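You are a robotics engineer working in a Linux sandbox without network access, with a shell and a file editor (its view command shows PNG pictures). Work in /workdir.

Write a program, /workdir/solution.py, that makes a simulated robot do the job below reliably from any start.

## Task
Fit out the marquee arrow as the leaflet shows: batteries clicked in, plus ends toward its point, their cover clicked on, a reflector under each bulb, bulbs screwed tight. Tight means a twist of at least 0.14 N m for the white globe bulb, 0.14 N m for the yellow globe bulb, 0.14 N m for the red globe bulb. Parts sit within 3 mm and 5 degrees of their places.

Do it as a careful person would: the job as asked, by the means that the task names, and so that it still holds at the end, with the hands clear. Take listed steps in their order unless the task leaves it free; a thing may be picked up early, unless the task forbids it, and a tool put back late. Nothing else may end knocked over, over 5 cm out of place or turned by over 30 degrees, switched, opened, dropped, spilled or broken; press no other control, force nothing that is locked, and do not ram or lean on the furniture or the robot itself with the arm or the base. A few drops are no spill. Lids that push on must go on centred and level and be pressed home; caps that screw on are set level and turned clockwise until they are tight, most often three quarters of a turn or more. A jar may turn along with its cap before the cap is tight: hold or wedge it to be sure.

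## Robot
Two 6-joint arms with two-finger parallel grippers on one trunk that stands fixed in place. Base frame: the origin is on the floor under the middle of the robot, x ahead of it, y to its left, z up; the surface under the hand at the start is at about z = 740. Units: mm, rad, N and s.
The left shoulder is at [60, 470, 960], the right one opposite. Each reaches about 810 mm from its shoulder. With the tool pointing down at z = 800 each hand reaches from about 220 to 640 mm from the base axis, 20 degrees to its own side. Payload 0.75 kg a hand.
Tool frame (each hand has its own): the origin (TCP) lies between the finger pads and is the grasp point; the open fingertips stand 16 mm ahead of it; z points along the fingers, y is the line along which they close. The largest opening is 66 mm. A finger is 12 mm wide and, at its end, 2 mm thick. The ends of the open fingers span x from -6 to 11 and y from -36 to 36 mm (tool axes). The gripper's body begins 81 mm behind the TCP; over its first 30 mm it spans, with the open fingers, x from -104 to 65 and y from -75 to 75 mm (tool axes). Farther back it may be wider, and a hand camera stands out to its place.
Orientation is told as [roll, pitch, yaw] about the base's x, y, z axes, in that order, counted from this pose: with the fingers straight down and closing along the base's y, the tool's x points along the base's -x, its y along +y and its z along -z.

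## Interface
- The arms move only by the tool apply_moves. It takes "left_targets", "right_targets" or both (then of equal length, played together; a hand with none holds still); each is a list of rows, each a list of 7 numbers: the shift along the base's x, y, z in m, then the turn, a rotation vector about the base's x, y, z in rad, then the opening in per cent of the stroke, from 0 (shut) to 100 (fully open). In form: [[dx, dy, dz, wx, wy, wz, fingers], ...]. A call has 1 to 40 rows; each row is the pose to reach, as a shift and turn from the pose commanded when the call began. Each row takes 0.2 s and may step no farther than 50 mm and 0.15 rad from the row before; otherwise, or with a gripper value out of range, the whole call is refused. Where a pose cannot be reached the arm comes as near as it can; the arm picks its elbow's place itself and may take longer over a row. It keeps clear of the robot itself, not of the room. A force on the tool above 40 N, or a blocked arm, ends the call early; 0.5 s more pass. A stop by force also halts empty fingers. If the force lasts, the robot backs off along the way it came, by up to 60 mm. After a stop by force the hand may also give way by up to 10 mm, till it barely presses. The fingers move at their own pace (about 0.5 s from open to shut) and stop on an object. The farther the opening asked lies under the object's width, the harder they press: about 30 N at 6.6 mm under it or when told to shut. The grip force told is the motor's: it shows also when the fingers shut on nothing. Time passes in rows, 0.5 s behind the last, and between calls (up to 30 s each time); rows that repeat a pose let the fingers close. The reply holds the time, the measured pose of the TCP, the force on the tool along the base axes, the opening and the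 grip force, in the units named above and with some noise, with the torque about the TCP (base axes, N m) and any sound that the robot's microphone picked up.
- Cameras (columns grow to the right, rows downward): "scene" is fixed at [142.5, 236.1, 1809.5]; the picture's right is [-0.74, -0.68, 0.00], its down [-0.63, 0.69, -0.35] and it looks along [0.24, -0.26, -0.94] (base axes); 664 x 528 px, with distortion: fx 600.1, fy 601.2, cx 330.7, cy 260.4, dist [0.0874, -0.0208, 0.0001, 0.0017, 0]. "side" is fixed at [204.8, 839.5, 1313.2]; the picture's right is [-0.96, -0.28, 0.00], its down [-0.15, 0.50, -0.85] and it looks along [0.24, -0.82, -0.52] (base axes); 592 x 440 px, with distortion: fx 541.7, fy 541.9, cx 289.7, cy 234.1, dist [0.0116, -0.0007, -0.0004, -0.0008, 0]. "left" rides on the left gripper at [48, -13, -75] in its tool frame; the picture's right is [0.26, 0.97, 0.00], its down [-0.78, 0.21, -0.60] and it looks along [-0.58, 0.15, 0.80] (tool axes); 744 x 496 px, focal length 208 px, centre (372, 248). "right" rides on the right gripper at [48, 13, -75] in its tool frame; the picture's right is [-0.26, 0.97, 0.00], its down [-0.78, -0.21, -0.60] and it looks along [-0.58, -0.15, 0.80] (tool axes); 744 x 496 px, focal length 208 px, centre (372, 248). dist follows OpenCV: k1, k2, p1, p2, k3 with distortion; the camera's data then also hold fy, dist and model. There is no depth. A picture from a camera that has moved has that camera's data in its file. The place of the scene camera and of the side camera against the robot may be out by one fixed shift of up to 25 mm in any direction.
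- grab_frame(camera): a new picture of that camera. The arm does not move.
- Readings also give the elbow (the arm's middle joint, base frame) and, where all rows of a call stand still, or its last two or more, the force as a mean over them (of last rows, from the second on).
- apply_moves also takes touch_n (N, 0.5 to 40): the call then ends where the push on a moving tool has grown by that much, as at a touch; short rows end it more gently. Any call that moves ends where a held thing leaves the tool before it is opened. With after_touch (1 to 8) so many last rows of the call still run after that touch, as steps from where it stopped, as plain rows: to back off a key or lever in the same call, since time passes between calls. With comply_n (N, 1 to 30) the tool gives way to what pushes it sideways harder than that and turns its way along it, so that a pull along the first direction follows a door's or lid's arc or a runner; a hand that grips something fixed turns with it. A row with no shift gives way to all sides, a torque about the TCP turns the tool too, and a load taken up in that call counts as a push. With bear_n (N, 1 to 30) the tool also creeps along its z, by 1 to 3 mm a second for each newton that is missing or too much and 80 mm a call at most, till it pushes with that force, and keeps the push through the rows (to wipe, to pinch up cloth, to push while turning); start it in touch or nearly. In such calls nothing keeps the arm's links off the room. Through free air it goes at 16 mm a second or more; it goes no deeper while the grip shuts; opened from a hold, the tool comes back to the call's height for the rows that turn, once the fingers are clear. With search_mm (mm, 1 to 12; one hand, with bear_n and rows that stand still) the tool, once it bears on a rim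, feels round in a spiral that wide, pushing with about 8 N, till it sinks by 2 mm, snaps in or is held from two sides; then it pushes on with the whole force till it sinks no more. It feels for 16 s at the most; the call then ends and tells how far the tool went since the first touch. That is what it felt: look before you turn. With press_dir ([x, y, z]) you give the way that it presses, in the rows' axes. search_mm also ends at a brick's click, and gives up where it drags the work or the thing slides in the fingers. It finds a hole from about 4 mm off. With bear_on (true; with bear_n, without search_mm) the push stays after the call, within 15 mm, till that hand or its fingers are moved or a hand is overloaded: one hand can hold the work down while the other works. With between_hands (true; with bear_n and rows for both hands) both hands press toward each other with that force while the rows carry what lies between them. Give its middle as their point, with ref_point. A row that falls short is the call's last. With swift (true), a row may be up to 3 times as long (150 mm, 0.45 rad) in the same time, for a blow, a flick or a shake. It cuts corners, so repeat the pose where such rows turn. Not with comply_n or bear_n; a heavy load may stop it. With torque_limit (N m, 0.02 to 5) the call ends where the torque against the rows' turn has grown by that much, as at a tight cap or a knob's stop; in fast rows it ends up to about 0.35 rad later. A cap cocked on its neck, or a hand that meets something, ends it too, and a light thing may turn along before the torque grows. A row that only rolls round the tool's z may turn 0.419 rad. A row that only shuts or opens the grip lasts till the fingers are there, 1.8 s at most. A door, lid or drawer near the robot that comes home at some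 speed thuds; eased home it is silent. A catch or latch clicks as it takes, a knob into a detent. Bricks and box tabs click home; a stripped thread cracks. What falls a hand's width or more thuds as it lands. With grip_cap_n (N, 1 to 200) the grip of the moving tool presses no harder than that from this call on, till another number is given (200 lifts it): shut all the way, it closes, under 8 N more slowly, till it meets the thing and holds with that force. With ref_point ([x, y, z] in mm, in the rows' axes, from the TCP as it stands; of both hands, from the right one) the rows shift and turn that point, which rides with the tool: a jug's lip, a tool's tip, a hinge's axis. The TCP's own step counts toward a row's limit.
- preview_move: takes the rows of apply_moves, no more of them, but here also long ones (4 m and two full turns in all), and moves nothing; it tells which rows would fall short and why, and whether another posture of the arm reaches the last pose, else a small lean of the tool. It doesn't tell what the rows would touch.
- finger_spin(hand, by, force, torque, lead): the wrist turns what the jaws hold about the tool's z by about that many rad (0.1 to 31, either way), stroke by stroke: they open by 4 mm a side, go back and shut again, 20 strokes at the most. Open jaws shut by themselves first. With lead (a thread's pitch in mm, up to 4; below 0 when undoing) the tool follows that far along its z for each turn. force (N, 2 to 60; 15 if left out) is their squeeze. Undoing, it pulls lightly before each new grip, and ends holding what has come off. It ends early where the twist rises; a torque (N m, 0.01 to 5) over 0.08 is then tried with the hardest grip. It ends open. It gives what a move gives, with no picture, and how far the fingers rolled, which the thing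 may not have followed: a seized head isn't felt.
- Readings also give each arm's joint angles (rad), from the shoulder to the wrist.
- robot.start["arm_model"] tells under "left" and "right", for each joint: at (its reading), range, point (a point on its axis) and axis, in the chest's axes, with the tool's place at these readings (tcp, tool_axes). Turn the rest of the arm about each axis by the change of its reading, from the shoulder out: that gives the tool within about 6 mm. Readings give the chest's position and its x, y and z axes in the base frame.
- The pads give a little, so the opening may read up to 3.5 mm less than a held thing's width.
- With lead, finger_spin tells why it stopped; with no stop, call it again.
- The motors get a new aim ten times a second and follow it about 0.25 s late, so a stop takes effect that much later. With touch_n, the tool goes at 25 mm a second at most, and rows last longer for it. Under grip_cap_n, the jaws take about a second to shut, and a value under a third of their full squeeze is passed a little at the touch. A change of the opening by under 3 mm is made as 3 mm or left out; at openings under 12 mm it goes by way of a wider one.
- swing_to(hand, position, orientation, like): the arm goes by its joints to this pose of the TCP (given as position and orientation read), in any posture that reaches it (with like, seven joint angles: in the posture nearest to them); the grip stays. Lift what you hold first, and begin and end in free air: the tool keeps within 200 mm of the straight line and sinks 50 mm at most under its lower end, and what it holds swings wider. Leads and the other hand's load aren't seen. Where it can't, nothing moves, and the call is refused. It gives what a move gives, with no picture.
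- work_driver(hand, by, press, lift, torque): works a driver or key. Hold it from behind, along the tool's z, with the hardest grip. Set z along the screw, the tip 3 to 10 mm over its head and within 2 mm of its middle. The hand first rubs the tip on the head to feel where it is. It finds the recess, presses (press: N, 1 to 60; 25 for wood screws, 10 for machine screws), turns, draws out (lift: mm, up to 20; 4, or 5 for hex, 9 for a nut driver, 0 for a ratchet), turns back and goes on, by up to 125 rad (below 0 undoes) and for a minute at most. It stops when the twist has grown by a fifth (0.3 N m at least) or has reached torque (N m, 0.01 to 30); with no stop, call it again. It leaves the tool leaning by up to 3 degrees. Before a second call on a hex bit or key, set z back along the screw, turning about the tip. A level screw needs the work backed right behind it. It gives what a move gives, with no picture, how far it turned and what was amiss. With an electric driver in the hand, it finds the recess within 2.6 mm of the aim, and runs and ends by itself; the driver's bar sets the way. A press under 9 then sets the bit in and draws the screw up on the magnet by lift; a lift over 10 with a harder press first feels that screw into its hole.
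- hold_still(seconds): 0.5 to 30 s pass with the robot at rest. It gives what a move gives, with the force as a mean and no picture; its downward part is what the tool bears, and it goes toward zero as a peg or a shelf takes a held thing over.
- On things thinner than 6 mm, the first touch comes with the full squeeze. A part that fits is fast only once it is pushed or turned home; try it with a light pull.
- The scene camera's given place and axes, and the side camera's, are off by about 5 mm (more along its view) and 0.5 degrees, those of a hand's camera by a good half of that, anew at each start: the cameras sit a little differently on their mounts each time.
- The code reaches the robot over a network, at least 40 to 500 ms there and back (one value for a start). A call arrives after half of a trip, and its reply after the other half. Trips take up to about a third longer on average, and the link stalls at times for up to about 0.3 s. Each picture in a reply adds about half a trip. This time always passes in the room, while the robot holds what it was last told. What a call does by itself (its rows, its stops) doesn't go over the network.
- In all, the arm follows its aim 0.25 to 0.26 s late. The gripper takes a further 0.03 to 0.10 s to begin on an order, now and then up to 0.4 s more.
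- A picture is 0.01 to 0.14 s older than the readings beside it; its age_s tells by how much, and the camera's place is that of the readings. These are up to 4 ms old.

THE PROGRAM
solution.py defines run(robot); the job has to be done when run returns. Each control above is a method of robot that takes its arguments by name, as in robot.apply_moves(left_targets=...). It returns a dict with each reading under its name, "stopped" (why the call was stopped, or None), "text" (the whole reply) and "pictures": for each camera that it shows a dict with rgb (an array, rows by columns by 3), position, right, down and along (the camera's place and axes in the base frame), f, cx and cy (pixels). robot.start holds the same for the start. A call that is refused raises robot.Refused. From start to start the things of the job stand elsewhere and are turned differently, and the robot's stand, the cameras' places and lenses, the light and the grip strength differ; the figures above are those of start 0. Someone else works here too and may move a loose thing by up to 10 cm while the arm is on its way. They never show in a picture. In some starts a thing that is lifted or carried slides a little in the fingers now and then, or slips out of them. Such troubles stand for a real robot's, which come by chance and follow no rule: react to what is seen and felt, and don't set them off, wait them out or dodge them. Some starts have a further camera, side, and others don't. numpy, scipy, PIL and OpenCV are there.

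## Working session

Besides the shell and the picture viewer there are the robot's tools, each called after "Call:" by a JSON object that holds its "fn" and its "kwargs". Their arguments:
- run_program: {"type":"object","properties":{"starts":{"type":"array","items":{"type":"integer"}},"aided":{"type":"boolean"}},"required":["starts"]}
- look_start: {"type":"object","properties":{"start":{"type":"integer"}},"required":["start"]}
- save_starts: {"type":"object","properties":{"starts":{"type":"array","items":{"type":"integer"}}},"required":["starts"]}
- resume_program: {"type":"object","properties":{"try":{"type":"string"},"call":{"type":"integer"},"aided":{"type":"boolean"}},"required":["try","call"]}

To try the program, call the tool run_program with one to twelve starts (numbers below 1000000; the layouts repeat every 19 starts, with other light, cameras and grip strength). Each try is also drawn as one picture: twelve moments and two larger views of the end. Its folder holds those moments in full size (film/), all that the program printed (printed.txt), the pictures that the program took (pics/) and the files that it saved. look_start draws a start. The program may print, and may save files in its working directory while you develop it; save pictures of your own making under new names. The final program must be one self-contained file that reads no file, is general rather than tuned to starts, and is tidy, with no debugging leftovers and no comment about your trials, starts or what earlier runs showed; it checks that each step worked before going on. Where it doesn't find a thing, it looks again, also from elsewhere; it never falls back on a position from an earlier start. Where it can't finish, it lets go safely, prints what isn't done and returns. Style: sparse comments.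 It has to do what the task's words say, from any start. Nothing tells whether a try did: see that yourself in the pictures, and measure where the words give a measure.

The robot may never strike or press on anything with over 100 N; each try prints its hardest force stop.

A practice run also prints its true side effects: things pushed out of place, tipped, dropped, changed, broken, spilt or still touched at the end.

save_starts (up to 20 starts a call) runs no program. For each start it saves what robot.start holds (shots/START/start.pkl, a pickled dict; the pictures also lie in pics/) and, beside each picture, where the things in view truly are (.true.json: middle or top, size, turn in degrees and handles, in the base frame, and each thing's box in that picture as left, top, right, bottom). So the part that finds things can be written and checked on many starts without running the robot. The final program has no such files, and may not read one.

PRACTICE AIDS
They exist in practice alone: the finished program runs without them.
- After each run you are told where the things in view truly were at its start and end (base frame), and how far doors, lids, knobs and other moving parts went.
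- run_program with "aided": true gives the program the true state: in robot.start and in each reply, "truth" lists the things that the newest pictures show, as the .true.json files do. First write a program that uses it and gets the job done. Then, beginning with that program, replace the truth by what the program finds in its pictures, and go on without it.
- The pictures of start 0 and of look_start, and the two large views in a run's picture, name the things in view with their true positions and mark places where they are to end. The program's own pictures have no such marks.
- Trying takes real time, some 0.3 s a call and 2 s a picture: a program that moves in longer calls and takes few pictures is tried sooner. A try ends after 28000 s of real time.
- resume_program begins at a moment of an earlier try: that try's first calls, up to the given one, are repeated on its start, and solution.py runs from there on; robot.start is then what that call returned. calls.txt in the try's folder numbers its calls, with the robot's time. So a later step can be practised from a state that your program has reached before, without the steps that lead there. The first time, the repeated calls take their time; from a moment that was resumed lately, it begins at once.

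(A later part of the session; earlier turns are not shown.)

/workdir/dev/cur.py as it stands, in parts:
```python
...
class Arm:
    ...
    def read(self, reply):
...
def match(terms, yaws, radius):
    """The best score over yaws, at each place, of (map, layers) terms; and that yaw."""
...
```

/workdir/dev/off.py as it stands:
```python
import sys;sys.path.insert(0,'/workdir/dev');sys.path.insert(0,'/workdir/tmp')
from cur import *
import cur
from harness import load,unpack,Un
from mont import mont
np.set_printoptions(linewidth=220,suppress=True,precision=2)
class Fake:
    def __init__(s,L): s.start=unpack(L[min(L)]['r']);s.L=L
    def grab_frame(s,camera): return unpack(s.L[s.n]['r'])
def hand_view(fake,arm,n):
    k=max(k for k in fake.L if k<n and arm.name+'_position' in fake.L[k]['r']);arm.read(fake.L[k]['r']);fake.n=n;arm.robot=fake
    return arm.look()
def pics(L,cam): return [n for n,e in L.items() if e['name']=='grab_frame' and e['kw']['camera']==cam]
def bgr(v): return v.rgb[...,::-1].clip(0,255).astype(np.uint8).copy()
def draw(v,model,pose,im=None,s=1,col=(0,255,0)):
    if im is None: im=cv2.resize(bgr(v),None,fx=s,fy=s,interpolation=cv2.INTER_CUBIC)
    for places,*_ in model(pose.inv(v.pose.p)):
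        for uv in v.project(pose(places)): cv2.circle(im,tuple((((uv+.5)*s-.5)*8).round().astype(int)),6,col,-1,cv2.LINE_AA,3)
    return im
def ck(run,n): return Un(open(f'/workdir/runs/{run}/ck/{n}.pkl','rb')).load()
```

```bash
cd /workdir && W=190 ./trc 038_start78 | tail -60 | cut -c1-190 | head -48
```

```text
[202] listed cover [362. -313. 744.] 0.996 TRUE [359, -311, 754] y-117 t0
[202] listed yellow [448. -313. 784.] 0.974 TRUE [446, -313, 775] y91 t0
[202] listed reflector [559. 288. 744.] 0.968 TRUE [559, 291, 752] y-156 t0
[202] listed reflector [421. 246. 744.] 0.967 TRUE [419, 249, 752] y90 t0
[202] listed yellow [541. -426. 784.] 0.958 TRUE [538, -425, 775] y91 t0
[202] listed red [538. -352. 784.] 0.865 TRUE [536, -351, 775] y91 t0
[202] listed battery [499. 127. 747.] 0.415 TRUE [486, 118, 756] y-148 t9
[204] listed white [450. -394. 784.] 1 TRUE [447, -393, 775] y91 t0
[204] listed white [574. -280. 763.] 1 TRUE [572, -274, 773] y-58 t0
[204] listed reflector [419. 404. 744.] 1 TRUE [420, 405, 752] y90 t0
[204] listed reflector [419. 326. 744.] 1 TRUE [420, 327, 752] y90 t0
[204] listed reflector [514. 368. 744.] 0.998 TRUE [515, 369, 752] y90 t0
[204] listed cover [362. -313. 744.] 0.996 TRUE [359, -311, 754] y-117 t0
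[204] listed yellow [448. -313. 784.] 0.974 TRUE [446, -313, 775] y91 t0
[204] listed reflector [559. 288. 744.] 0.968 TRUE [559, 291, 752] y-156 t0
[204] listed reflector [421. 246. 744.] 0.967 TRUE [419, 249, 752] y90 t0
[204] listed yellow [541. -426. 784.] 0.958 TRUE [538, -425, 775] y91 t0
[204] listed red [538. -352. 784.] 0.865 TRUE [536, -351, 775] y91 t0
[204] listed battery [499. 127. 747.] 0.415 TRUE [486, 118, 756] y-148 t9
[207] listed white [450. -394. 784.] 1 TRUE [447, -393, 775] y91 t0
[207] listed white [574. -280. 763.] 1 TRUE [572, -274, 773] y-58 t0
[207] listed reflector [419. 404. 744.] 1 TRUE [420, 405, 752] y90 t0
[207] listed reflector [419. 326. 744.] 1 TRUE [420, 327, 752] y90 t0
[207] listed reflector [514. 368. 744.] 0.998 TRUE [515, 369, 752] y90 t0
[207] listed cover [362. -313. 744.] 0.996 TRUE [359, -311, 754] y-117 t0
[207] listed yellow [448. -315. 784.] 0.986 TRUE [446, -313, 775] y91 t0
[207] listed yellow [540. -426. 784.] 0.971 TRUE [538, -425, 775] y91 t0
[207] listed reflector [559. 288. 744.] 0.968 TRUE [559, 291, 752] y-156 t0
[207] listed reflector [421. 246. 744.] 0.967 TRUE [419, 249, 752] y90 t0
[207] listed red [538. -352. 784.] 0.865 TRUE [536, -351, 775] y91 t0
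[207] listed battery [499. 127. 747.] 0.415 TRUE [486, 118, 756] y-148 t9
[209] listed white [450. -394. 784.] 1 TRUE [447, -393, 775] y91 t0
[209] listed white [574. -280. 763.] 1 TRUE [572, -274, 773] y-58 t0
[209] listed reflector [419. 404. 744.] 1 TRUE [420, 405, 752] y90 t0
[209] listed reflector [419. 326. 744.] 1 TRUE [420, 327, 752] y90 t0
[209] listed reflector [514. 368. 744.] 0.998 TRUE [515, 369, 752] y90 t0
[209] listed cover [362. -313. 744.] 0.996 TRUE [359, -311, 754] y-117 t0
[209] listed yellow [448. -315. 784.] 0.986 TRUE [446, -313, 775] y91 t0
[209] listed yellow [540. -426. 784.] 0.971 TRUE [538, -425, 775] y91 t0
[209] listed reflector [559. 288. 744.] 0.968 TRUE [559, 291, 752] y-156 t0
[209] listed reflector [421. 246. 744.] 0.967 TRUE [419, 249, 752] y90 t0
[209] listed red [538. -352. 784.] 0.865 TRUE [536, -351, 775] y91 t0
[209] listed battery [499. 127. 747.] 0.415 TRUE [486, 118, 756] y-148 t9
[211] listed white [450. -394. 784.] 1 TRUE [447, -393, 775] y91 t0
[211] listed white [574. -280. 763.] 1 TRUE [572, -274, 773] y-58 t0
[211] listed reflector [419. 404. 744.] 1 TRUE [420, 405, 752] y90 t0
[211] listed reflector [419. 326. 744.] 1 TRUE [420, 327, 752] y90 t0
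[211] listed reflector [514. 368. 744.] 0.998 TRUE [515, 369, 752] y90 t0
```

```bash
cd /workdir && W=190 ./trc 038_start77 | grep -n -B22 -A22 "TROUBLE the bulb is not in its socket" | cut -c1-190
```

```text
470-[761] arrow [-0.99 -0.83 0.16 -0.93 -2.43 -4.27] 0.908 188
471-[761] regrip [-0.28 0.18 0.24] 1 34 TRUE [412, -40, 782] y19 t0
472-[766] stopped: stopped in row 13 (right hand): the torque grew by the amount asked; the commanded pose is now the measured one
473-[766] turn 5.74 1.6 [-1.4 -1.15 -0.76] [-1. -1.3 -2.7] [-0.1 0.07 -0.3] 36.6
474-[774] tighten [0. 0. -0.1 0.02 0.2 0.26 0.27 0.28] 0.1 -1.28
475-[778] arrow [-1.05 -0.74 0.12 1.27 -0.08 -11.18] 0.739 119
476-[778] seated yellow 2 [-0.24 0.37 -0.35 -0. 0.02 0.01] 0.972 35 TRUE [410, -42, 781] y-74 t0
477-[778] checkpoint ('white', 1)
478-[780] globe [390.51 -349.75 784.65] from [-0.17 -1.18 0.69] 1 36 TRUE [388, -345, 775] y90 t0
479-[780] grasp [390.51 -349.75 789.65] slant 2e-06 axis in hand [0. 0. -1.] True
480-[783] near [-0.04 0.08 -0.12] 1 36
481-[785] settled [0.41 -0.53 -0.01]
482-[786] gripped 38.3 13.1 [1.42 -0.1 1.4]
483-[788] held [0.51 0. 5.9] [-0.01 -0. -1.] moved [-0.89 -0.48 -0.49 -0. -0.01 -0.] 1 25
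484-[791] held [0.45 0.04 5.97] [-0.01 -0. -1.] moved [-0.06 0.03 0.07 -0. 0.02 -0.] 0.92 23
485-[791] arrow [-0.15 -0.32 -0.14 -1.36 -0.79 0.93] 0.974 184
486-[793] held [0.48 0.05 5.89] [-0.01 -0. -1.] moved [0.03 0.01 -0.08 0. 0.01 0.] 0.96 24
487-[793] arrow [0.07 -0.3 -0.33 -0.39 -1.37 -0.52] 0.924 170
488-[797] peck 0 [-0.1 0.85 10.1] [-2.7 -5.9 3.5]
489-[800] turn 5.74 5.74 [1.54 -3.24 -4.43] [5.6 7.8 0.1] [-0.08 0.02 0.12] 36.3
490-[806] arrow [0.26 -0.04 -0.05 -1.4 -0.53 0.39] 0.916 164
491-[806] regrip [0.44 1.05 -0.32] 0.273 9 TRUE [369, -74, 772] y114 t156
492:[806] TROUBLE the bulb is not in its socket
493-[806] checkpoint trouble
494-[810] scene arrow [345.88 -23.99 -1.] 0.888 False had [345.98 -24.66 -1.] TRUE [342, -19, 752] y-57 t0
495-[810] trays [0.1 -2.73 0.01] [-0.67 -0.18 0.]
496-[810] listed white [481. -237. 784.] 1 TRUE [479, -231, 775] y90 t0
497-[810] listed white [373. -74. 758.] 0.678 TRUE [369, -74, 772] y114 t156
498-[812] globe [375.55 -77.5 763.23] from [2.25 -3.39 4.73] 0.806 29 TRUE [369, -74, 772] y114 t156
499-[812] axis [0.51 0.2 -0.84] 147.1 11.3
500-[815] globe [375.61 -77.61 763.8] from [0.06 -0.11 0.57] 0.722 26 TRUE [369, -74, 772] y114 t156
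501-[815] axis [0.51 0.2 -0.84] 147.1 21.6
502-[815] TROUBLE the white cannot be gripped
503-[815] checkpoint trouble
504-[819] scene arrow [345.89 -23.95 -1.] 0.877 False had [345.88 -23.99 -1.] TRUE [342, -19, 752] y-57 t0
505-[819] trays [-0.08 2.74 -0.01] [-0.01 0.02 0.]
506-[819] listed white [481. -237. 784.] 1 TRUE [479, -231, 775] y90 t0
507-[819] listed white [633. -77. 758.] 0.589 TRUE [479, -231, 775] y90 t0
508-[821] globe [481.5 -236.66 784.04] from [0.62 0.21 0.07] 1 36 TRUE [479, -231, 775] y90 t0
509-[821] grasp [481.5 -236.66 789.04] slant 2e-06 axis in hand [0. 0. -1.] True
510-[824] near [0.02 -0.16 0.3] 0.972 35
511-[825] settled [0.34 -0.54 -0.3]
512-[826] gripped 36.6 13 [-0.47 -2.41 -2.31]
513-[828] held [-2.3 -0.01 2.85] [0. -0. -1.] moved [-0.67 -1.86 0.17 -0.01 0.01 -0.01] 0.913 21
514-[831] held [-2.59 -0.12 3.87] [0. -0. -1.] moved [-0.29 -0.11 1.02 -0. -0.03 -0.] 0.87 20
```

```bash
cd /workdir && for s in 80 85; do echo == $s; W=180 ./tt 038_start$s 7 2 | cut -c1-180; done; grep -h "tighten" runs/038_*/trace.txt | cut -c1-140 | head -70
```

```text
== 80
[820] pull right (array([-33.22, -45.55, 25.]), 2.0000888986069337e-06) 6 6
[822] arrow [0.35 -0.72 0.01 -0.98 0.05 -0.21] 0.854 134
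[828] pinch 2.9 [-0.2 0.8 1.51] TRUE [367, -42, 752] y-103 t0
[829] raise 6 1.99 [0.5 1.5 -12.6]
[830] raise 8 2 [6.5 9. -13.1]
[831] raise 9.5 2.45 [2.7 3.8 -12.4]
[832] slid 9.5 [4.92 5.38 13.28 0.01 -0.02 0.] [-10.5 -14.3 -5.6] [0.07 0.33 -0.15] 3.4
[837] TROUBLE the arm fell short
[839] TROUBLE the arm fell short
[841] scene arrow [410.72 -15.72 -1.68] 0.92 False had [411.66 -17.04 -1.66] TRUE [402, -15, 752] y-96 t0
[841] trays [-0.04 0.03 0.] [0.05 0.03 0.]
== 85
[35] pull right (array([-57.49, -45.55, 26.67]), 0.3000000000064664) 28 28
[37] arrow [-0.53 -0.13 -0.46 0.64 -0.71 1.28] 0.905 153
[40] pinch 2.8 [0.68 0.14 -0.31] TRUE [532, -72, 752] y87 t0
[41] raise 6 1.68 [12. 5.9 -15.5]
[42] raise 8 4.8 [31.1 16.1 -18.2]
[43] stopped: stopped in row 2 (right hand): the force on the tool passed its limit at 40 N (the readings are from after the stop)
[43] slid 8 [146.57 -89.7 0.9 -0. -0.01 1.42] [-12.1 -6.7 -1.2] [0.28 -0.04 -0.27] 2.8
[45] TROUBLE stopped in row 2 (right hand): the force on the tool passed its limit at 40 N (the readings are from after the stop)
[48] scene arrow [531.32 -72.73 1.49] 0.985 False had [529.64 -72.97 1.49] TRUE [535, -70, 752] y86 t0
[48] trays [0.4 2.46 -3.14] [0.01 0.01 -0.]
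[435] tighten [ 0.    0.   -0.21  0.01  0.18  0.19  0.18  0.17  0.26  0.24  0.17  0.22  0.23] 0.12 -1.17
[502] tighten [ 0.    0.   -0.13  0.06  0.23  0.23  0.17  0.32  0.44  0.49] 0.1 -1.03
[574] tighten [ 0.    0.   -0.18  0.06  0.23  0.22  0.23  0.23  0.23  0.26  0.24  0.23  0.19] 0.1 -1.21
[639] tighten [ 0.    0.   -0.32  0.02  0.16  0.26  0.35  0.57] 0.12 -1.4
[743] tighten [ 0.    0.   -0.12  0.05  0.24  0.2   0.21  0.47  0.52  0.55] 0.095 -2.17
[471] tighten [ 0.    0.   -0.11  0.15  0.29  0.26  0.24] 0.07 -1.2
[544] tighten [ 0.    0.   -0.11  0.03  0.15  0.21  0.15  0.24  0.15  0.27  0.24  0.17  0.31] 0.1 -1.29
[616] tighten [ 0.    0.   -0.13  0.03  0.18  0.25  0.16  0.24  0.17  0.19  0.25  0.23  0.28] 0.13 -1.12
[699] tighten [ 0.    0.   -0.1   0.06  0.22  0.28  0.33  0.26] 0.085 -2.42
[772] tighten [ 0.    0.   -0.09  0.01  0.31  0.33  0.23  0.27  0.28  0.29] 0.09 -1.28
[463] tighten [ 0.    0.   -0.09  0.09  0.18  0.25  0.18  0.24  0.22  0.18  0.2   0.26  0.2 ] 0.1 -1.1
[480] tighten [ 0.    0.   -0.19  0.04  0.22  0.25  0.27  0.29] 0.1 -2.84
[546] tighten [ 0.    0.   -0.14  0.06  0.26  0.25  0.26] 0.1 -1.06
[637] tighten [ 0.    0.   -0.25  0.12  0.15  0.19  0.33  0.4   0.5 ] 0.1 -1.09
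[708] tighten [ 0.    0.   -0.14  0.07  0.19  0.19  0.39  0.5   0.6 ] 0.11 -1
[838] tighten [ 0.    0.   -0.1   0.03  0.17  0.18  0.21  0.33  0.58  0.56] 0.11 0.906
[640] tighten [ 0.    0.   -0.2  -0.04  0.2   0.24  0.25  0.43] 0.12 -2.48
[704] tighten [ 0.    0.   -0.04 -0.02  0.24  0.3   0.42] 0.1 -1.2
[774] tighten [ 0.    0.   -0.1   0.02  0.2   0.26  0.27  0.28] 0.1 -1.28
[887] tighten [ 0.    0.   -0.34  0.02  0.24  0.19  0.19  0.19  0.22  0.18  0.44  0.47  0.43] 0.12 -1.67
[375] tighten [ 0.    0.   -0.14  0.07  0.23  0.21  0.22  0.19  0.23  0.24  0.21  0.29  0.19] 0.1 -1.32
[396] tighten [ 0.    0.   -0.2   0.01  0.22  0.24  0.19  0.25  0.22  0.27  0.2   0.3   0.29] 0.1 -2.69
[468] tighten [ 0.    0.   -0.15  0.06  0.19  0.18  0.19  0.17  0.29  0.22  0.28  0.19  0.22] 0.1 -1.31
[489] tighten [ 0.    0.   -0.31 -0.03  0.24  0.2   0.24  0.21  0.21  0.22  0.18  0.41  0.63] 0.1 -2.7
[565] tighten [ 0.    0.   -0.2  -0.01  0.13  0.16  0.15  0.17  0.18  0.22  0.24  0.19  0.26] 0.13 -1.26
[631] tighten [ 0.    0.   -0.17  0.2   0.26  0.25  0.26] 0.1 -1.13
[715] tighten [0.   0.   0.04 0.26 0.62 0.5 ] 0.12 2.94
[415] tighten [ 0.    0.   -0.08  0.1   0.23  0.38  0.54  0.62] 0.1 2.03
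[516] tighten [ 0.    0.   -0.09  0.02  0.27  0.2   0.27  0.21  0.28  0.19  0.28  0.21  0.31] 0.07 -1.37
[594] tighten [ 0.    0.   -0.25  0.15  0.22  0.14  0.39  0.54  0.57] 0.15 -0.788
[706] tighten [ 0.    0.   -0.03  0.12  0.21  0.19  0.3   0.53  0.65] 0.105 -1.71
[782] tighten [ 0.    0.   -0.1   0.05  0.17  0.11  0.16  0.17  0.19  0.18  0.23  0.21  0.22] 0.1 -1.34
[802] tighten [ 0.    0.   -0.19  0.02  0.19  0.21  0.2   0.27  0.42  0.59] 0.1 -2.68
[470] tighten [ 0.    0.   -0.12  0.12  0.21  0.18  0.19  0.2   0.18  0.33  0.27  0.24] 0.1 -1.29
[542] tighten [0.   0.   0.06 0.14 0.15 0.12 0.16 0.18 0.23 0.17 0.24 0.14 0.23] 0.1 -1.27
[614] tighten [ 0.    0.   -0.1   0.08  0.2   0.16  0.2   0.24  0.29  0.21  0.27  0.15  0.29] 0.1 -1.2
[683] tighten [ 0.    0.   -0.1   0.09  0.19  0.33  0.47  0.44] 0.1 2.63
[754] tighten [ 0.    0.   -0.13  0.06  0.2   0.19  0.18  0.23  0.23  0.23  0.23  0.27  0.26] 0.1 -1.12
[408] tighten [ 0.    0.   -0.27 -0.04  0.25  0.26  0.62] 0.1 -2.68
[477] tighten [ 0.    0.   -0.15  0.09  0.23  0.3   0.67  0.63] 0.13 -1.02
[541] tighten [ 0.    0.   -0.11  0.07  0.22  0.3   0.31  0.3 ] 0.1 -1.28
[616] tighten [ 0.    0.   -0.29  0.07  0.2   0.26  0.29  0.33] 0.1 -1.01
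[724] tighten [ 0.    0.   -0.04  0.06  0.25  0.25  0.26] 0.1 1.55
[475] tighten [0.   0.   0.21 0.21 0.26 0.22 0.24 0.24 0.23] 0.12 3.02
[542] tighten [ 0.    0.   -0.13  0.03  0.14  0.2   0.24  0.21  0.19  0.24  0.15  0.22  0.16] 0.12 -1.14
[559] tighten [ 0.    0.   -0.13  0.1   0.23  0.27  0.24  0.31] 0.12 -2.73
[634] tighten [ 0.    0.   -0.17  0.14  0.23  0.24  0.22  0.25  0.25  0.23  0.25  0.22  0.25] 0.1 -1.28
[707] tighten [ 0.    0.   -0.13  0.02  0.2   0.22  0.26  0.24  0.16  0.23  0.22  0.27  0.23] 0.1 -1.24
[782] tighten [0.   0.   0.03 0.28 0.67 0.72] 0.1 2.94
[441] tighten [ 0.    0.   -0.1   0.09  0.16  0.12  0.17  0.21  0.21  0.16  0.12  0.17  0.21] 0.115 -2.58
[458] tighten [ 0.    0.   -0.2   0.03  0.17  0.35  0.56  0.62] 0.115 -2.8
[530] tighten [ 0.    0.   -0.12  0.02  0.21  0.2   0.25  0.19  0.18  0.2   0.22  0.17  0.3 ] 0.1 -1.19
[550] tighten [ 0.    0.   -0.16  0.03  0.22  0.26  0.23  0.23  0.34  0.58  0.55] 0.1 -2.71
[626] tighten [ 0.    0.   -0.13  0.05  0.22  0.2   0.22  0.22  0.21  0.19  0.2   0.15  0.21] 0.12 -1.6
[647] tighten [ 0.    0.   -0.08  0.07  0.18  0.18  0.19  0.18  0.2   0.25  0.22  0.33  0.37] 0.12 -2.62
[716] tighten [ 0.    0.   -0.15  0.03  0.2   0.25  0.43  0.6 ] 0.12 -1.11
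[787] tighten [ 0.    0.   -0.09  0.02  0.23  0.15  0.16  0.28  0.2   0.31  0.22  0.26  0.21] 0.08 -1.22
[803] tighten [ 0.    0.   -0.16  0.02  0.3   0.24  0.25] 0.08 -2.79
[482] tighten [ 0.    0.   -0.07  0.08  0.26  0.24  0.52] 0.1 0.642
[560] tighten [ 0.    0.   -0.18 -0.06  0.14  0.19  0.19  0.38  0.56  0.64] 0.16 -0.856
[635] tighten [ 0.    0.   -0.26  0.    0.19  0.21  0.27  0.19  0.23  0.34  0.29  0.32] 0.07 -1.39
[730] tighten [ 0.    0.   -0.01  0.42  0.61  0.71] 0.08 2.87
[808] tighten [ 0.    0.   -0.21  0.09  0.2   0.18  0.21  0.24  0.27  0.22  0.2   0.29  0.3 ] 0.1 -1.54
```

```bash
cd /workdir && W=190 ./trc 038_start78 | grep -v "listed [wyrc]" | tail -48 | cut -c1-190; cat tmp/v.py; cat tmp/crop.py
```

```text
[163] listed battery [499. 126. 747.] 0.553 TRUE [486, 118, 756] y-148 t9
[164] TROUBLE the battery cannot be gripped
[164] checkpoint trouble
[165] scene arrow [371.59 40.86 -2.56] 0.931 False had [371.67 40.88 -2.56] TRUE [370, 43, 752] y-147 t0
[165] trays [0.01 0.06 0.] [-0.01 -0.06 -0.]
[165] listed battery [510. 108. 747.] 0.527 TRUE [496, 103, 756] y-148 t2
[166] scene arrow [371.6 40.87 -2.56] 0.943 False had [371.59 40.86 -2.56] TRUE [370, 43, 752] y-147 t0
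[166] trays [-0. 0.02 -0.] [-0.02 0.02 0.]
[166] listed battery [510. 108. 747.] 0.503 TRUE [496, 103, 756] y-148 t2
[168] listed battery [510. 108. 747.] 0.503 TRUE [496, 103, 756] y-148 t2
[170] listed battery [467. 184. 747.] 0.512 TRUE [457, 172, 747] y-128 t135
[172] listed battery [467. 184. 747.] 0.512 TRUE [457, 172, 747] y-128 t135
[175] listed battery [467. 184. 747.] 0.512 TRUE [457, 172, 747] y-128 t135
[177] listed battery [467. 184. 747.] 0.512 TRUE [457, 172, 747] y-128 t135
[179] listed battery [467. 184. 747.] 0.512 TRUE [457, 172, 747] y-128 t135
[180] TROUBLE the battery cannot be gripped
[180] checkpoint trouble
[181] scene arrow [371.61 40.86 -2.56] 0.941 False had [371.6 40.87 -2.56] TRUE [370, 43, 752] y-147 t0
[181] trays [0.03 -0.01 0.] [0.02 -0.02 0.]
[181] listed battery [510. 108. 747.] 0.523 TRUE [496, 103, 756] y-148 t2
[182] scene arrow [371.6 40.88 -2.56] 0.941 False had [371.61 40.86 -2.56] TRUE [370, 43, 752] y-147 t0
[182] trays [0.03 -0.02 -0.] [0.01 0.03 -0.]
[182] listed battery [510. 108. 747.] 0.543 TRUE [496, 103, 756] y-148 t2
[184] listed battery [510. 108. 747.] 0.543 TRUE [496, 103, 756] y-148 t2
[186] listed battery [510. 108. 747.] 0.543 TRUE [496, 103, 756] y-148 t2
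[188] listed battery [510. 108. 747.] 0.543 TRUE [496, 103, 756] y-148 t2
[191] listed battery [510. 108. 747.] 0.543 TRUE [496, 103, 756] y-148 t2
[193] listed battery [510. 108. 747.] 0.543 TRUE [496, 103, 756] y-148 t2
[195] listed battery [510. 108. 747.] 0.543 TRUE [496, 103, 756] y-148 t2
[196] TROUBLE the battery cannot be gripped
[196] checkpoint trouble
[197] scene arrow [371.6 40.86 -2.56] 0.941 False had [371.6 40.88 -2.56] TRUE [370, 43, 752] y-147 t0
[197] trays [-0.06 0.02 -0.] [-0.01 -0.04 0.]
[197] listed battery [499. 127. 747.] 0.396 TRUE [486, 118, 756] y-148 t9
[198] scene arrow [371.62 40.89 -2.56] 0.936 False had [371.6 40.86 -2.56] TRUE [370, 43, 752] y-147 t0
[198] trays [0.01 0.01 0.] [0.01 0.04 -0.]
[198] listed battery [499. 127. 747.] 0.415 TRUE [486, 118, 756] y-148 t9
[200] listed battery [499. 127. 747.] 0.415 TRUE [486, 118, 756] y-148 t9
[202] listed battery [499. 127. 747.] 0.415 TRUE [486, 118, 756] y-148 t9
[204] listed battery [499. 127. 747.] 0.415 TRUE [486, 118, 756] y-148 t9
[207] listed battery [499. 127. 747.] 0.415 TRUE [486, 118, 756] y-148 t9
[209] listed battery [499. 127. 747.] 0.415 TRUE [486, 118, 756] y-148 t9
[211] listed battery [519. 140. 747.] 0.494 TRUE [486, 118, 756] y-148 t9
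[212] TROUBLE the battery cannot be gripped
[212] checkpoint trouble
[212] GAVE UP the battery cannot be gripped [('battery', 2), ('cover', 0), ('reflector', 0), ('reflector', 1), ('reflector', 2), ('reflector', 3), ('reflector', 4), ('red', 4), ('yellow', 3)
[212] time 586.2 561.8
[212] end; real 663 s cpu 232 s
from off import *
import sys
run=sys.argv[1]; ns=[int(a) for a in sys.argv[2:]]
L=load(run)
ims=[]
for n in ns:
    r=unpack(L[n]['r']); p=list(r['pictures'].values())[0]
    im=cv2.resize(p['rgb'][...,::-1].astype(np.uint8),(660,440)).copy()
    cv2.putText(im,str(n),(5,20),0,0.7,(0,255,0),2); ims.append(im)
while len(ims)%2: ims.append(ims[0]*0)
cv2.imwrite('/workdir/tmp/v.png',np.vstack([np.hstack(ims[i:i+2]) for i in range(0,len(ims),2)]))
from t_ver import *
import re,sys
run=sys.argv[1];L=load(run);F=Fake(L);tr=open(f'runs/{run}/trace.txt').read().split('\n');ims=[]
for n in map(int,sys.argv[2:]):
    J=job_at(run,n);h=J.hands[L[n]['kw']['camera']=='right'];v=hand_view(F,h,n);S=2.2;model=None;p=h.tool.p
    for l in tr:
        m=re.match(r'\[%d\] (held|globe|inspect \w+) \[([^\]]*)\] (?:\[([^\]]*)\])?'%n,l)
        if m:
            p=np.array(m.group(2).split(),float);z=unit(np.array(m.group(3).split(),float)) if m.group(3) else UP
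            pose=Pose(p,framed(z,vec(1,.1,0)));pose=h.tool*pose if m.group(1)=='held' else pose;p=pose.p
            model=globe_model if m.group(1)=='globe' else reflector_model if h.width>43 else battery_model if h.width<20 else bulb_model
            break
    im=draw(v,model,pose,s=S) if model else cv2.resize(bgr(v),None,fx=S,fy=S)
    x,y=(v.project(p)*S).astype(int);r=200
    im=cv2.copyMakeBorder(im,r,r,r,r,0)[y:y+2*r,x:x+2*r].copy()
    cv2.putText(im,str(n),(3,15),0,0.5,(0,255,255),1);ims.append(im)
while len(ims)%3: ims.append(ims[0]*0)
cv2.imwrite('tmp/v.png',np.vstack([np.hstack(ims[i:i+3]) for i in range(0,len(ims),3)]))
```

```bash
cd /workdir && W=190 ./trc 038_start78 | grep -v "listed [wyrc]" | grep -B14 -A22 "held thing left" | head -50 | cut -c1-190; ./py tmp/v.py 038_start78 165 168 170 172
```

```text
[105] lying 0.00808 5.93 [1.86 -0.35 5.93]
[109] arrow [-0.71 0.53 0.12 -0.96 0.8 11.01] 0.819 77
[113] press 4 [0.01 0.16 5.28] [2.7 -2.2 0.4] False
[114] press 8 [-0.69 0.93 3.08] [-2.9 2.9 2.9] False
[115] press 12 [-0.1 0.63 2.27] [1.3 -1.3 8.] False
[116] > heard: snap
[116] press 16 [-0.3 1.2 -2.14] [3.2 -2.7 9.1] True
[117] checkpoint ('battery', 2)
[119] inspect battery [333.58 255.88 751.93] [0.01 -1. -0.01] from [-2.8 3.15 0.95] 0.98 48 TRUE [334, 258, 751] y-90 t0
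[119] grasp [333.61 252.74 763.89] slant 0.0116 axis in hand [-1. -0. -0.] True
[122] near [-0.04 -0.16 -0.68] 0.857 42
[123] settled [1.18 -0.15 -0.05]
[124] gripped 12.8 24.3 [1.67 -0.04 -0.26]
[126] held [3.52 0.05 11.5] [-1. 0.01 0.] moved [0.42 1.73 -0.23 0.02 -1.8 -11.66] 0.806 25
[127] stopped: stopped in row 7 (left hand): the held thing left the tool; the commanded pose is now the measured one
[127] TROUBLE stopped in row 7 (left hand): the held thing left the tool; the commanded pose is now the measured one
[127] checkpoint trouble
[130] scene arrow [371.65 40.87 -2.56] 0.948 False had [371.23 40.94 -2.56] TRUE [370, 43, 752] y-147 t0
[130] trays [-0.41 0.02 -0.] [0. 0.06 0.]
[130] listed battery [458. 170. 747.] 1.03 TRUE [457, 172, 747] y-128 t135
[130] TROUBLE the battery cannot be gripped
[130] checkpoint trouble
[131] scene arrow [371.63 40.85 -2.56] 0.946 False had [371.65 40.87 -2.56] TRUE [370, 43, 752] y-147 t0
[131] trays [-0. -0.02 0.] [0.03 0.02 -0.]
[131] listed battery [458. 170. 747.] 0.876 TRUE [457, 172, 747] y-128 t135
[131] TROUBLE the battery cannot be gripped
[131] checkpoint trouble
[132] scene arrow [371.6 40.86 -2.56] 0.941 False had [371.63 40.85 -2.56] TRUE [370, 43, 752] y-147 t0
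[132] trays [0.02 -0.03 0.] [0.02 -0.05 0.]
[132] listed battery [458. 170. 747.] 0.727 TRUE [457, 172, 747] y-128 t135
[132] TROUBLE the battery cannot be gripped
[132] checkpoint trouble
[133] scene arrow [371.59 40.81 -2.56] 0.943 False had [371.6 40.86 -2.56] TRUE [370, 43, 752] y-147 t0
[133] trays [0.03 0.05 -0.] [-0. 0.01 -0.]
[133] listed battery [469. 183. 747.] 0.557 TRUE [457, 172, 747] y-128 t135
[134] scene arrow [371.59 40.85 -2.56] 0.936 False had [371.59 40.81 -2.56] TRUE [370, 43, 752] y-147 t0
[134] trays [-0.02 -0.04 -0.] [-0.02 -0.07 0.]
[134] listed battery [468. 183. 747.] 0.594 TRUE [457, 172, 747] y-128 t135
```

View /workdir/tmp/v.png

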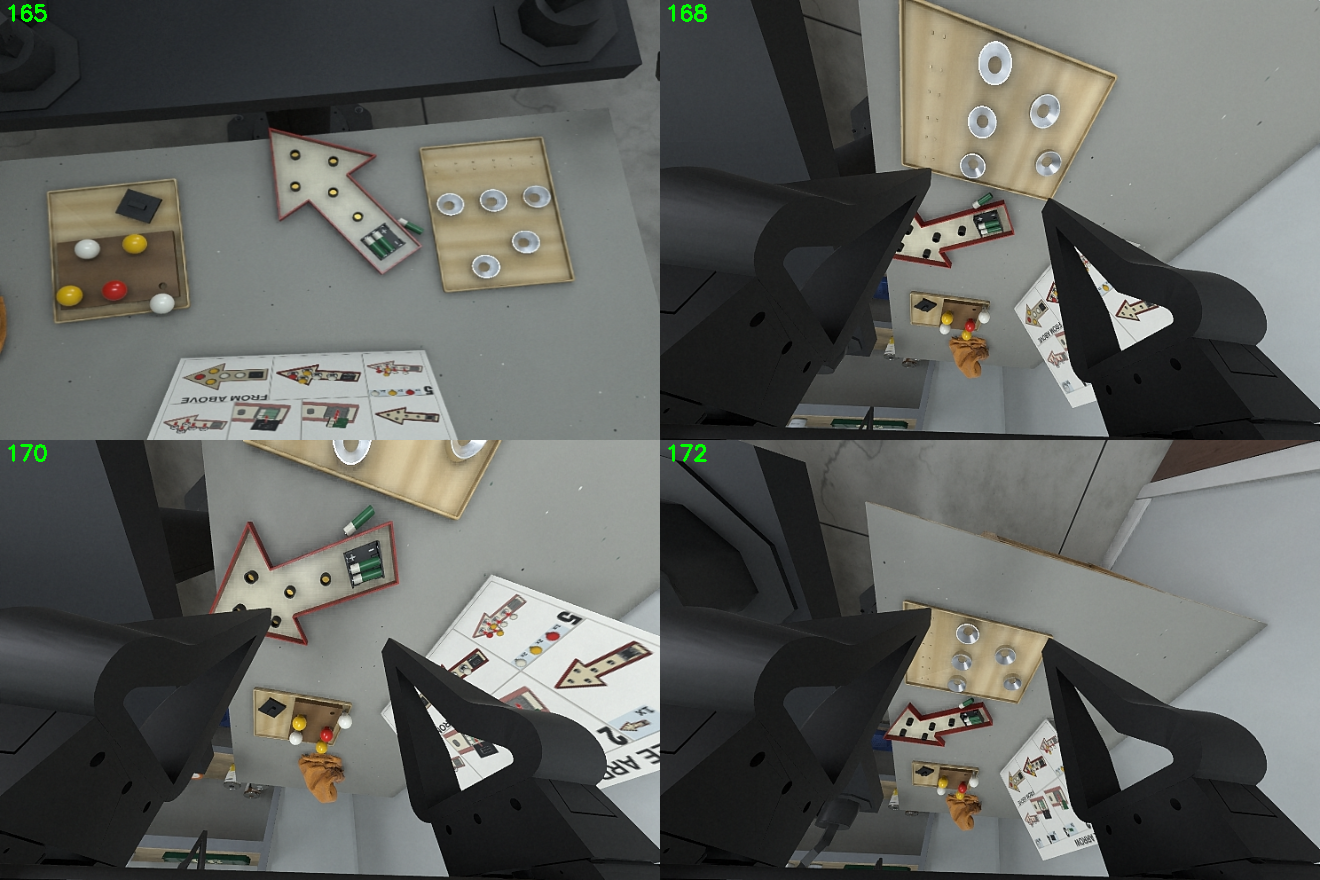

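```bash
cd /workdir && ./py tmp/v.py 038_start77 793 806 812 815; cat tmp/tq.py; ./py tmp/tq.py 038_start77 790 806
```

```text
from off import *
import sys
L=load(sys.argv[1]);A=Arm(Fake(L),'right')
for n in range(int(sys.argv[2]),int(sys.argv[3])):
    r=L[n]['r']
    if 'right_position' in r:
        A.read(r);kw=L[n]['kw'];print(n,round(r['time_s'],1),np.round(A.q,4).tolist(),r['right_torque'],r['right_wrist_force'],r['right_width'],r['right_grasp_force'],np.round(kw['right_targets'][-1][3:6],3))
790 1200.0 [0.9729, 0.7711, 1.1824, 0.0923, 1.1962, -2.8722] [-0.11, -0.01, -0.08] [0.6, 1.0, 2.2] 38.3 12.7 [ 0.03 -0.03  0.74]
792 1201.4 [0.9837, 0.7769, 1.1999, 0.0808, 1.1676, -2.8514] [-0.04, 0.06, 0.08] [1.5, 0.3, 3.0] 38.3 12.5 [-0.   -0.01 -0.02]
794 1203.0 [0.9832, 0.7796, 1.2111, 0.0807, 1.1518, -2.8521] [0.1, 0.0, 0.05] [0.8, 0.7, 0.9] 38.3 13.0 [-0.   -0.   -0.01]
795 1204.0 [0.9831, 0.7735, 1.2018, 0.0762, 1.1617, -2.8457] [-0.01, 0.1, 0.02] [2.8, 4.8, -3.2] 38.3 13.2 [ 0.03 -0.02 -0.  ]
796 1205.0 [0.9804, 0.776, 1.2127, 0.0772, 1.1504, -2.8496] [-0.08, 0.04, -0.05] [0.0, 1.2, 3.2] 38.3 12.6 [-0.03  0.02  0.01]
797 1206.8 [0.9816, 0.7827, 1.2088, 0.0773, 1.1476, -2.8506] [-0.05, 0.07, 0.09] [-2.7, -5.9, 3.5] 37.0 15.8 [ 0.01 -0.01 -0.01]
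798 1213.1 [0.9914, 0.7767, 1.2233, 0.0501, 1.1214, -0.0274] [0.1, -0.06, 0.08] [-2.5, -3.6, 4.8] 36.6 15.0 [-0.1   0.15 -2.79]
799 1218.4 [0.977, 0.7946, 1.2025, 0.0718, 1.1555, 2.7481] [-0.18, -0.01, 0.16] [3.5, 3.5, 10.5] 36.3 14.3 [-0.12  0.13 -2.81]
800 1219.2 [0.9772, 0.7911, 1.209, 0.0722, 1.1501, 2.8912] [-0.08, 0.02, 0.12] [5.6, 7.8, 0.1] 36.3 13.8 [ 0.02 -0.01 -0.14]
801 1220.3 [0.9772, 0.7905, 1.2101, 0.0723, 1.1495, 2.8931] [-0.05, 0.01, 0.01] [2.7, 2.5, -0.6] 36.3 14.1 [-0.01 -0.    0.01]
802 1221.5 [0.9771, 0.7901, 1.2106, 0.0723, 1.1494, 2.893] [-0.09, -0.03, 0.0] [1.3, 2.1, 0.2] 52.5 0.1 [0. 0. 0.]
803 1223.6 [0.979, 0.7889, 1.2224, 0.0633, 1.1307, 0.1914] [-0.06, 0.06, -0.05] [4.0, 7.9, -0.9] 52.5 0.0 [ 0.1  -0.15  2.72]
804 1225.7 [0.9794, 0.7887, 1.2221, 0.0735, 1.1436, -2.5395] [0.02, -0.01, -0.07] [-0.9, -1.6, -1.6] 52.5 0.1 [ 0.1  -0.15  2.72]
805 1226.5 [0.9791, 0.7885, 1.2195, 0.0719, 1.1451, -2.9284] [-0.08, 0.03, -0.06] [-0.2, 0.7, -0.4] 52.5 0.0 [ 0.01 -0.02  0.39]
```

View /workdir/tmp/v.png

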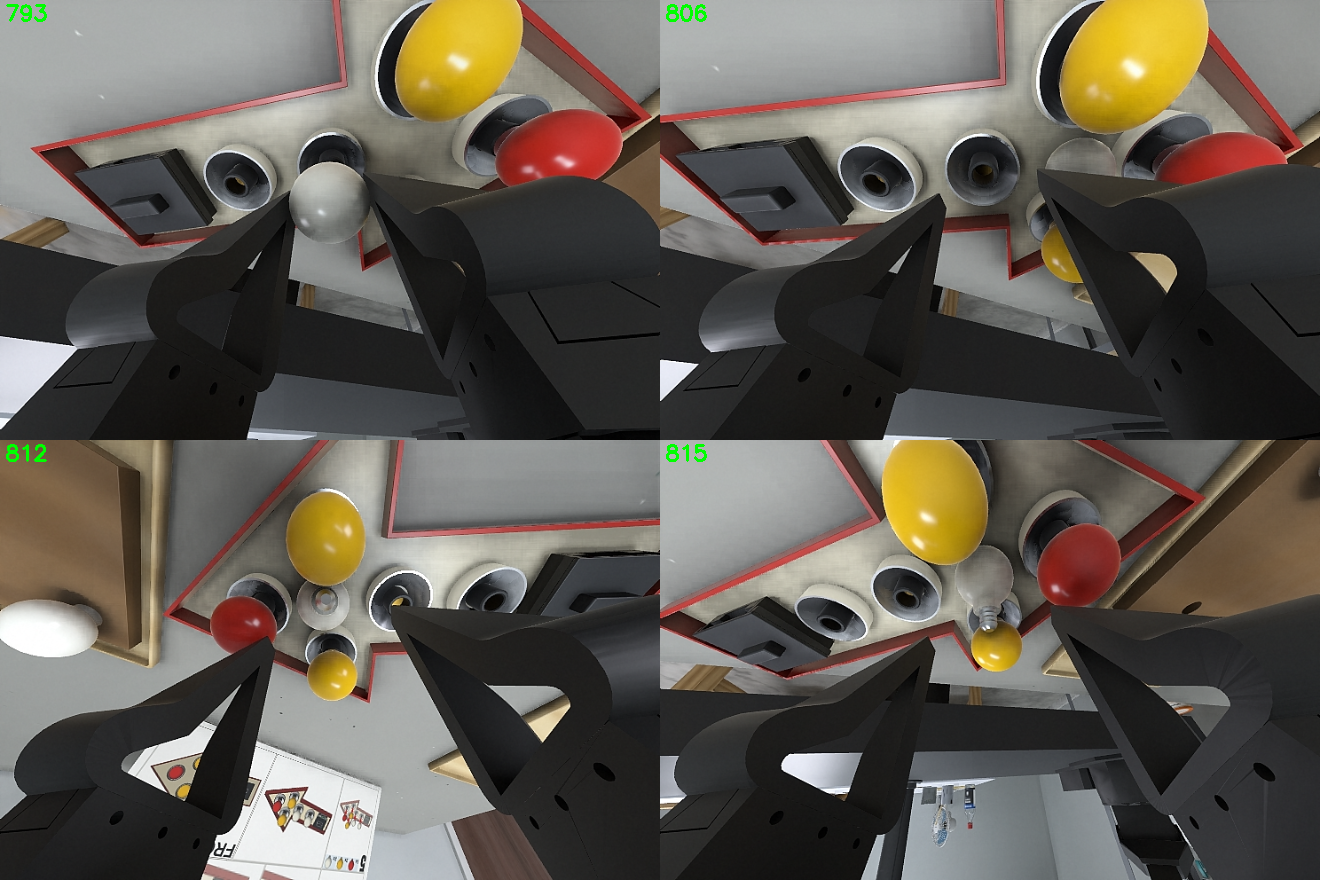

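```bash
cd /workdir && cat > tmp/t_entry.py <<'E'
import glob,re,numpy as np
rows=[]
for f in sorted(glob.glob('runs/0[23]*/trace.txt')):
    L=open(f).read().split('\n')
    for i,l in enumerate(L):
        if re.match(r'\[\d+\] turn ',l):
            j=i-1
            while 'stopped' in L[j] or '>' in L[j]: j-=1
            if ' peck ' not in L[j]: continue
            nums=lambda s:[float(x) for x in re.findall(r'-?\d+\.?\d*(?:e-?\d+)?',s.split(']',1)[1].split('TRUE')[0])]
            pk=nums(L[j]);tn=nums(l)
            rg=next((m for m in L[i:i+8] if ' regrip ' in m),None)
            hl=next((m for m in L[j::-1] if ' held ' in m),None)
            if not rg: continue
            r=nums(rg);h=nums(hl)
            rows.append((f[5:-10],l.split(']')[0][1:],pk,tn,r,h))
print(len(rows))
ok=[r for r in rows if r[4][3]>0.55]
for name,fn in dict(peckz=lambda r:r[2][3],pecklat=lambda r:np.hypot(*r[2][1:3]),peckF=lambda r:np.hypot(*r[2][4:6]),turnlat=lambda r:np.hypot(*r[3][2:4]),turndz=lambda r:r[3][4],endz=lambda r:r[2][3]+r[3][4],regz=lambda r:r[4][2],n=lambda r:r[2][0]).items():
    print(name,np.percentile([fn(r) for r in ok],[0,5,25,50,75,95,100]).round(2),'bad',[round(fn(r),2) for r in rows if r[4][3]<=0.55])
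for r in rows:
    if r[4][3]<=0.55 or r[2][3]>9.9 or r[4][2]>9.5: print(r[0],r[1],'peck',r[2],'turn',r[3][:5],r[3][-1],'regrip',r[4],'held',r[5][:6])
E
python3 tmp/t_entry.py; grep -n -A12 "^def bulb_model" src/d_parts.py
```

```text
267
peckz [ 6.97  7.96  8.48  8.79  9.15  9.95 10.37] bad [6.86, 10.3, 8.24, 9.61, 10.1]
pecklat [0.02 0.12 0.35 0.57 0.91 1.54 3.13] bad [np.float64(0.98), np.float64(0.79), np.float64(0.34), np.float64(3.06), np.float64(0.86)]
peckF [ 0.1   0.45  1.34  2.62  5.77 10.45 15.23] bad [np.float64(7.93), np.float64(7.25), np.float64(0.51), np.float64(10.72), np.float64(6.49)]
turnlat [0.05 0.16 0.56 1.26 2.35 4.45 9.69] bad [np.float64(11.69), np.float64(8.57), np.float64(1.49), np.float64(6.29), np.float64(3.59)]
turndz [-9.89 -5.17 -3.92 -3.34 -2.92 -0.95  4.4 ] bad [-6.08, -7.82, -5.13, -1.42, -4.43]
endz [ 0.38  3.61  4.75  5.39  6.21  8.03 13.97] bad [0.78, 2.48, 3.11, 8.19, 5.67]
regz [4.99 5.47 5.98 6.36 6.87 8.74 9.4 ] bad [-0.18, 1.88, 12.19, 2.26, -0.32]
n [ 0.  0.  0.  0.  0.  1. 11.] bad [0.0, 1.0, 0.0, 0.0, 0.0]
025_start19 363 peck [1.0, 0.17, 0.98, 10.04, 0.4, -0.9, 2.2] turn [5.86, 5.72, -0.38, 0.19, -4.56] 36.7 regrip [0.04, 0.04, 6.32, 0.829, 29.0] held [-0.18, -0.1, 4.33, 0.0, -0.0, -1.0]
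025_start29 420 peck [0.0, 0.78, 0.6, 6.86, -5.9, -5.3, 1.6] turn [2.65, 2.51, -11.37, 2.73, -6.08] 36.9 regrip [1.34, 0.1, -0.18, 0.306, 11.0] held [0.23, 0.08, 5.14, 0.34, 0.01, -0.94]
025_start33 418 peck [1.0, -0.45, -0.65, 10.3, -3.0, -6.6, 5.7] turn [1.68, 0.804, 0.78, -8.53, -7.82] 36.7 regrip [2.1, 0.09, 1.88, 0.306, 11.0] held [1.05, -0.08, 3.74, -0.6, -0.01, -0.8]
025_start33 502 peck [10.0, -0.55, 1.03, 10.02, -1.4, -2.7, 5.0] turn [6.0, 5.81, 0.32, -0.12, -3.35] 36.4 regrip [0.25, -2.7, 5.11, 0.889, 32.0] held [-0.48, 0.09, 3.23, 0.12, -0.0, -0.99]
026_start25 491 peck [11.0, -0.54, 2.06, 10.15, -0.3, -0.1, 5.7] turn [5.86, 5.72, -4.17, -0.52, -3.63] 35.9 regrip [-0.3, 0.26, 8.06, 0.889, 32.0] held [0.45, 0.35, 3.59, 0.0, -0.0, -1.0]
026_start25 593 peck [0.0, 0.1, 0.33, 8.24, 0.5, -0.1, 2.7] turn [5.86, 5.72, -1.29, -0.75, -5.13] 35.9 regrip [-0.82, -0.06, 12.19, 0.212, 7.0] held [-0.28, 0.4, 1.89, 0.0, 0.0, -1.0]
031_start38 342 peck [0.0, -0.39, 0.96, 10.17, -7.4, -7.3, 3.1] turn [5.74, 5.74, -1.07, -0.79, -4.38] 36.2 regrip [0.01, 0.0, 5.96, 0.778, 28.0] held [-1.24, -0.14, 4.48, -0.0, 0.0, -1.0]
031_start38 588 peck [0.0, -0.16, 0.08, 10.22, -1.3, -2.0, 7.0] turn [5.74, 5.74, 0.01, -1.44, -3.34] 36.2 regrip [0.4, 0.48, 7.0, 0.806, 29.0] held [-3.17, 0.03, 2.07, 0.01, -0.0, -1.0]
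031_start38 682 peck [0.0, -0.07, 0.04, 10.26, 0.5, 0.5, 6.1] turn [1.12, 0.886, -0.5, -0.57, -1.51] 37.2 regrip [0.58, 0.41, 9.4, 0.861, 31.0] held [0.81, 0.2, 4.54, -0.56, -0.1, -0.82]
031_start47 555 peck [0.0, -0.31, -1.35, 9.95, -2.7, -4.8, 3.0] turn [5.88, 5.87, -0.9, -1.0, -4.22] 36.9 regrip [-0.03, -0.29, 6.41, 1.0, 36.0] held [-0.71, -0.03, 3.81, 0.0, -0.0, -1.0]
032_start67 574 peck [0.0, -0.44, 0.73, 10.01, -3.2, -6.0, 4.9] turn [5.74, 5.74, -0.25, -0.74, -3.4] 36.6 regrip [0.76, 0.12, 7.22, 0.857, 30.0] held [-0.3, 0.2, 4.0, -0.01, -0.0, -1.0]
032_start67 643 peck [0.0, -0.11, 0.12, 9.93, -3.6, -4.3, 4.6] turn [5.74, 5.74, -0.62, -0.61, -3.01] 38.7 regrip [-0.04, -0.33, 5.28, 0.853, 29.0] held [3.59, -0.06, 7.84, -0.02, 0.0, -1.0]
032_start71 795 peck [0.0, -0.77, -0.88, 10.29, -0.4, 0.0, 2.2] turn [5.88, 5.88, -1.47, -1.83, -5.5] 36.4 regrip [0.07, -0.26, 5.56, 0.722, 26.0] held [-1.21, -0.09, 3.9, 0.01, -0.0, -1.0]
032_start72 457 peck [0.0, 0.22, -1.06, 9.97, -1.4, -6.3, 5.2] turn [1.26, 0.618, 0.27, -1.82, -2.75] 37.2 regrip [0.21, -0.17, 8.56, 0.969, 31.0] held [0.55, -0.52, 5.23, -0.59, 0.15, -0.79]
032_start72 816 peck [0.0, 2.82, -1.19, 9.61, -9.2, -5.5, 5.4] turn [3.5, 3.98, 4.14, -4.73, -1.42] 36.5 regrip [-1.03, -1.26, 2.26, 0.194, 7.0] held [0.32, -0.18, 5.26, -0.47, -0.02, -0.88]
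038_start77 800 peck [0.0, -0.1, 0.85, 10.1, -2.7, -5.9, 3.5] turn [5.74, 5.74, 1.54, -3.24, -4.43] 36.3 regrip [0.44, 1.05, -0.32, 0.273, 9.0] held [0.48, 0.05, 5.89, -0.01, -0.0, -1.0]
038_start79 588 peck [0.0, -0.53, 2.01, 9.97, -1.9, -3.8, 5.5] turn [5.74, 5.73, -0.54, -0.79, -4.63] 36.6 regrip [0.06, 0.3, 6.79, 0.882, 30.0] held [1.57, 0.1, 4.3, -0.0, -0.0, -1.0]
038_start80 543 peck [0.0, -3.08, -0.56, 10.27, -2.9, -5.8, 3.5] turn [5.88, 5.87, -1.44, -3.19, -9.89] 36.0 regrip [-0.04, -0.22, 5.97, 0.914, 32.0] held [-0.19, 0.06, 6.47, -0.0, -0.0, -1.0]
038_start80 642 peck [0.0, -0.83, 2.33, 10.37, -1.1, 1.4, 4.2] turn [1.12, 0.515, -1.97, -0.93, -3.1] 37.4 regrip [-0.12, 0.17, 8.8, 0.938, 30.0] held [0.56, 0.13, 5.94, -0.55, -0.06, -0.83]
038_start81 421 peck [0.0, -0.8, 0.34, 9.92, 0.5, 2.5, 3.2] turn [5.74, 5.74, 0.28, 0.21, -3.4] 36.1 regrip [1.72, 0.81, 7.73, 0.853, 29.0] held [-0.62, 0.1, 3.6, -0.0, -0.0, -1.0]
038_start84 739 peck [0.0, 1.26, 0.89, 10.04, -4.7, -3.4, 2.0] turn [5.74, 5.75, -0.07, -2.0, -4.12] 36.7 regrip [-0.51, -0.21, 6.57, 0.971, 33.0] held [0.33, 0.04, 4.36, -0.01, -0.0, -1.0]
61:def bulb_model(eye):
62-    (places, tangents, outward, _), = globe_model(eye)
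63-    bare = -outward[:, 2] < 0.8 * norm(unit(eye)[:2]) + 1.5 * max(0, unit(eye)[2] - 0.75)
64-    neck, facing = flanks(eye, 8.9, -19.5, -24, 4, 'any')
65-    base, _ = flanks(eye, 5.8, -26.5, -34, 5, 'any')
66-    stem = merged(neck + base + [arc(-24.7 * UP, 8.9, facing, 'any', 0, -1)])[0]
67-    return merged([(places[bare], tangents[bare], outward[bare], 'any'), visible(stem, eye, GLOBE_BALL)])
68-
69-
70-def disc(radius, step=1.25):
71-    steps = np.arange(-int(radius / step), int(radius / step) + 1) * step
72-    return np.array([[x, y, 0] for x in steps for y in steps if math.hypot(x, y) <= radius])
73-
```

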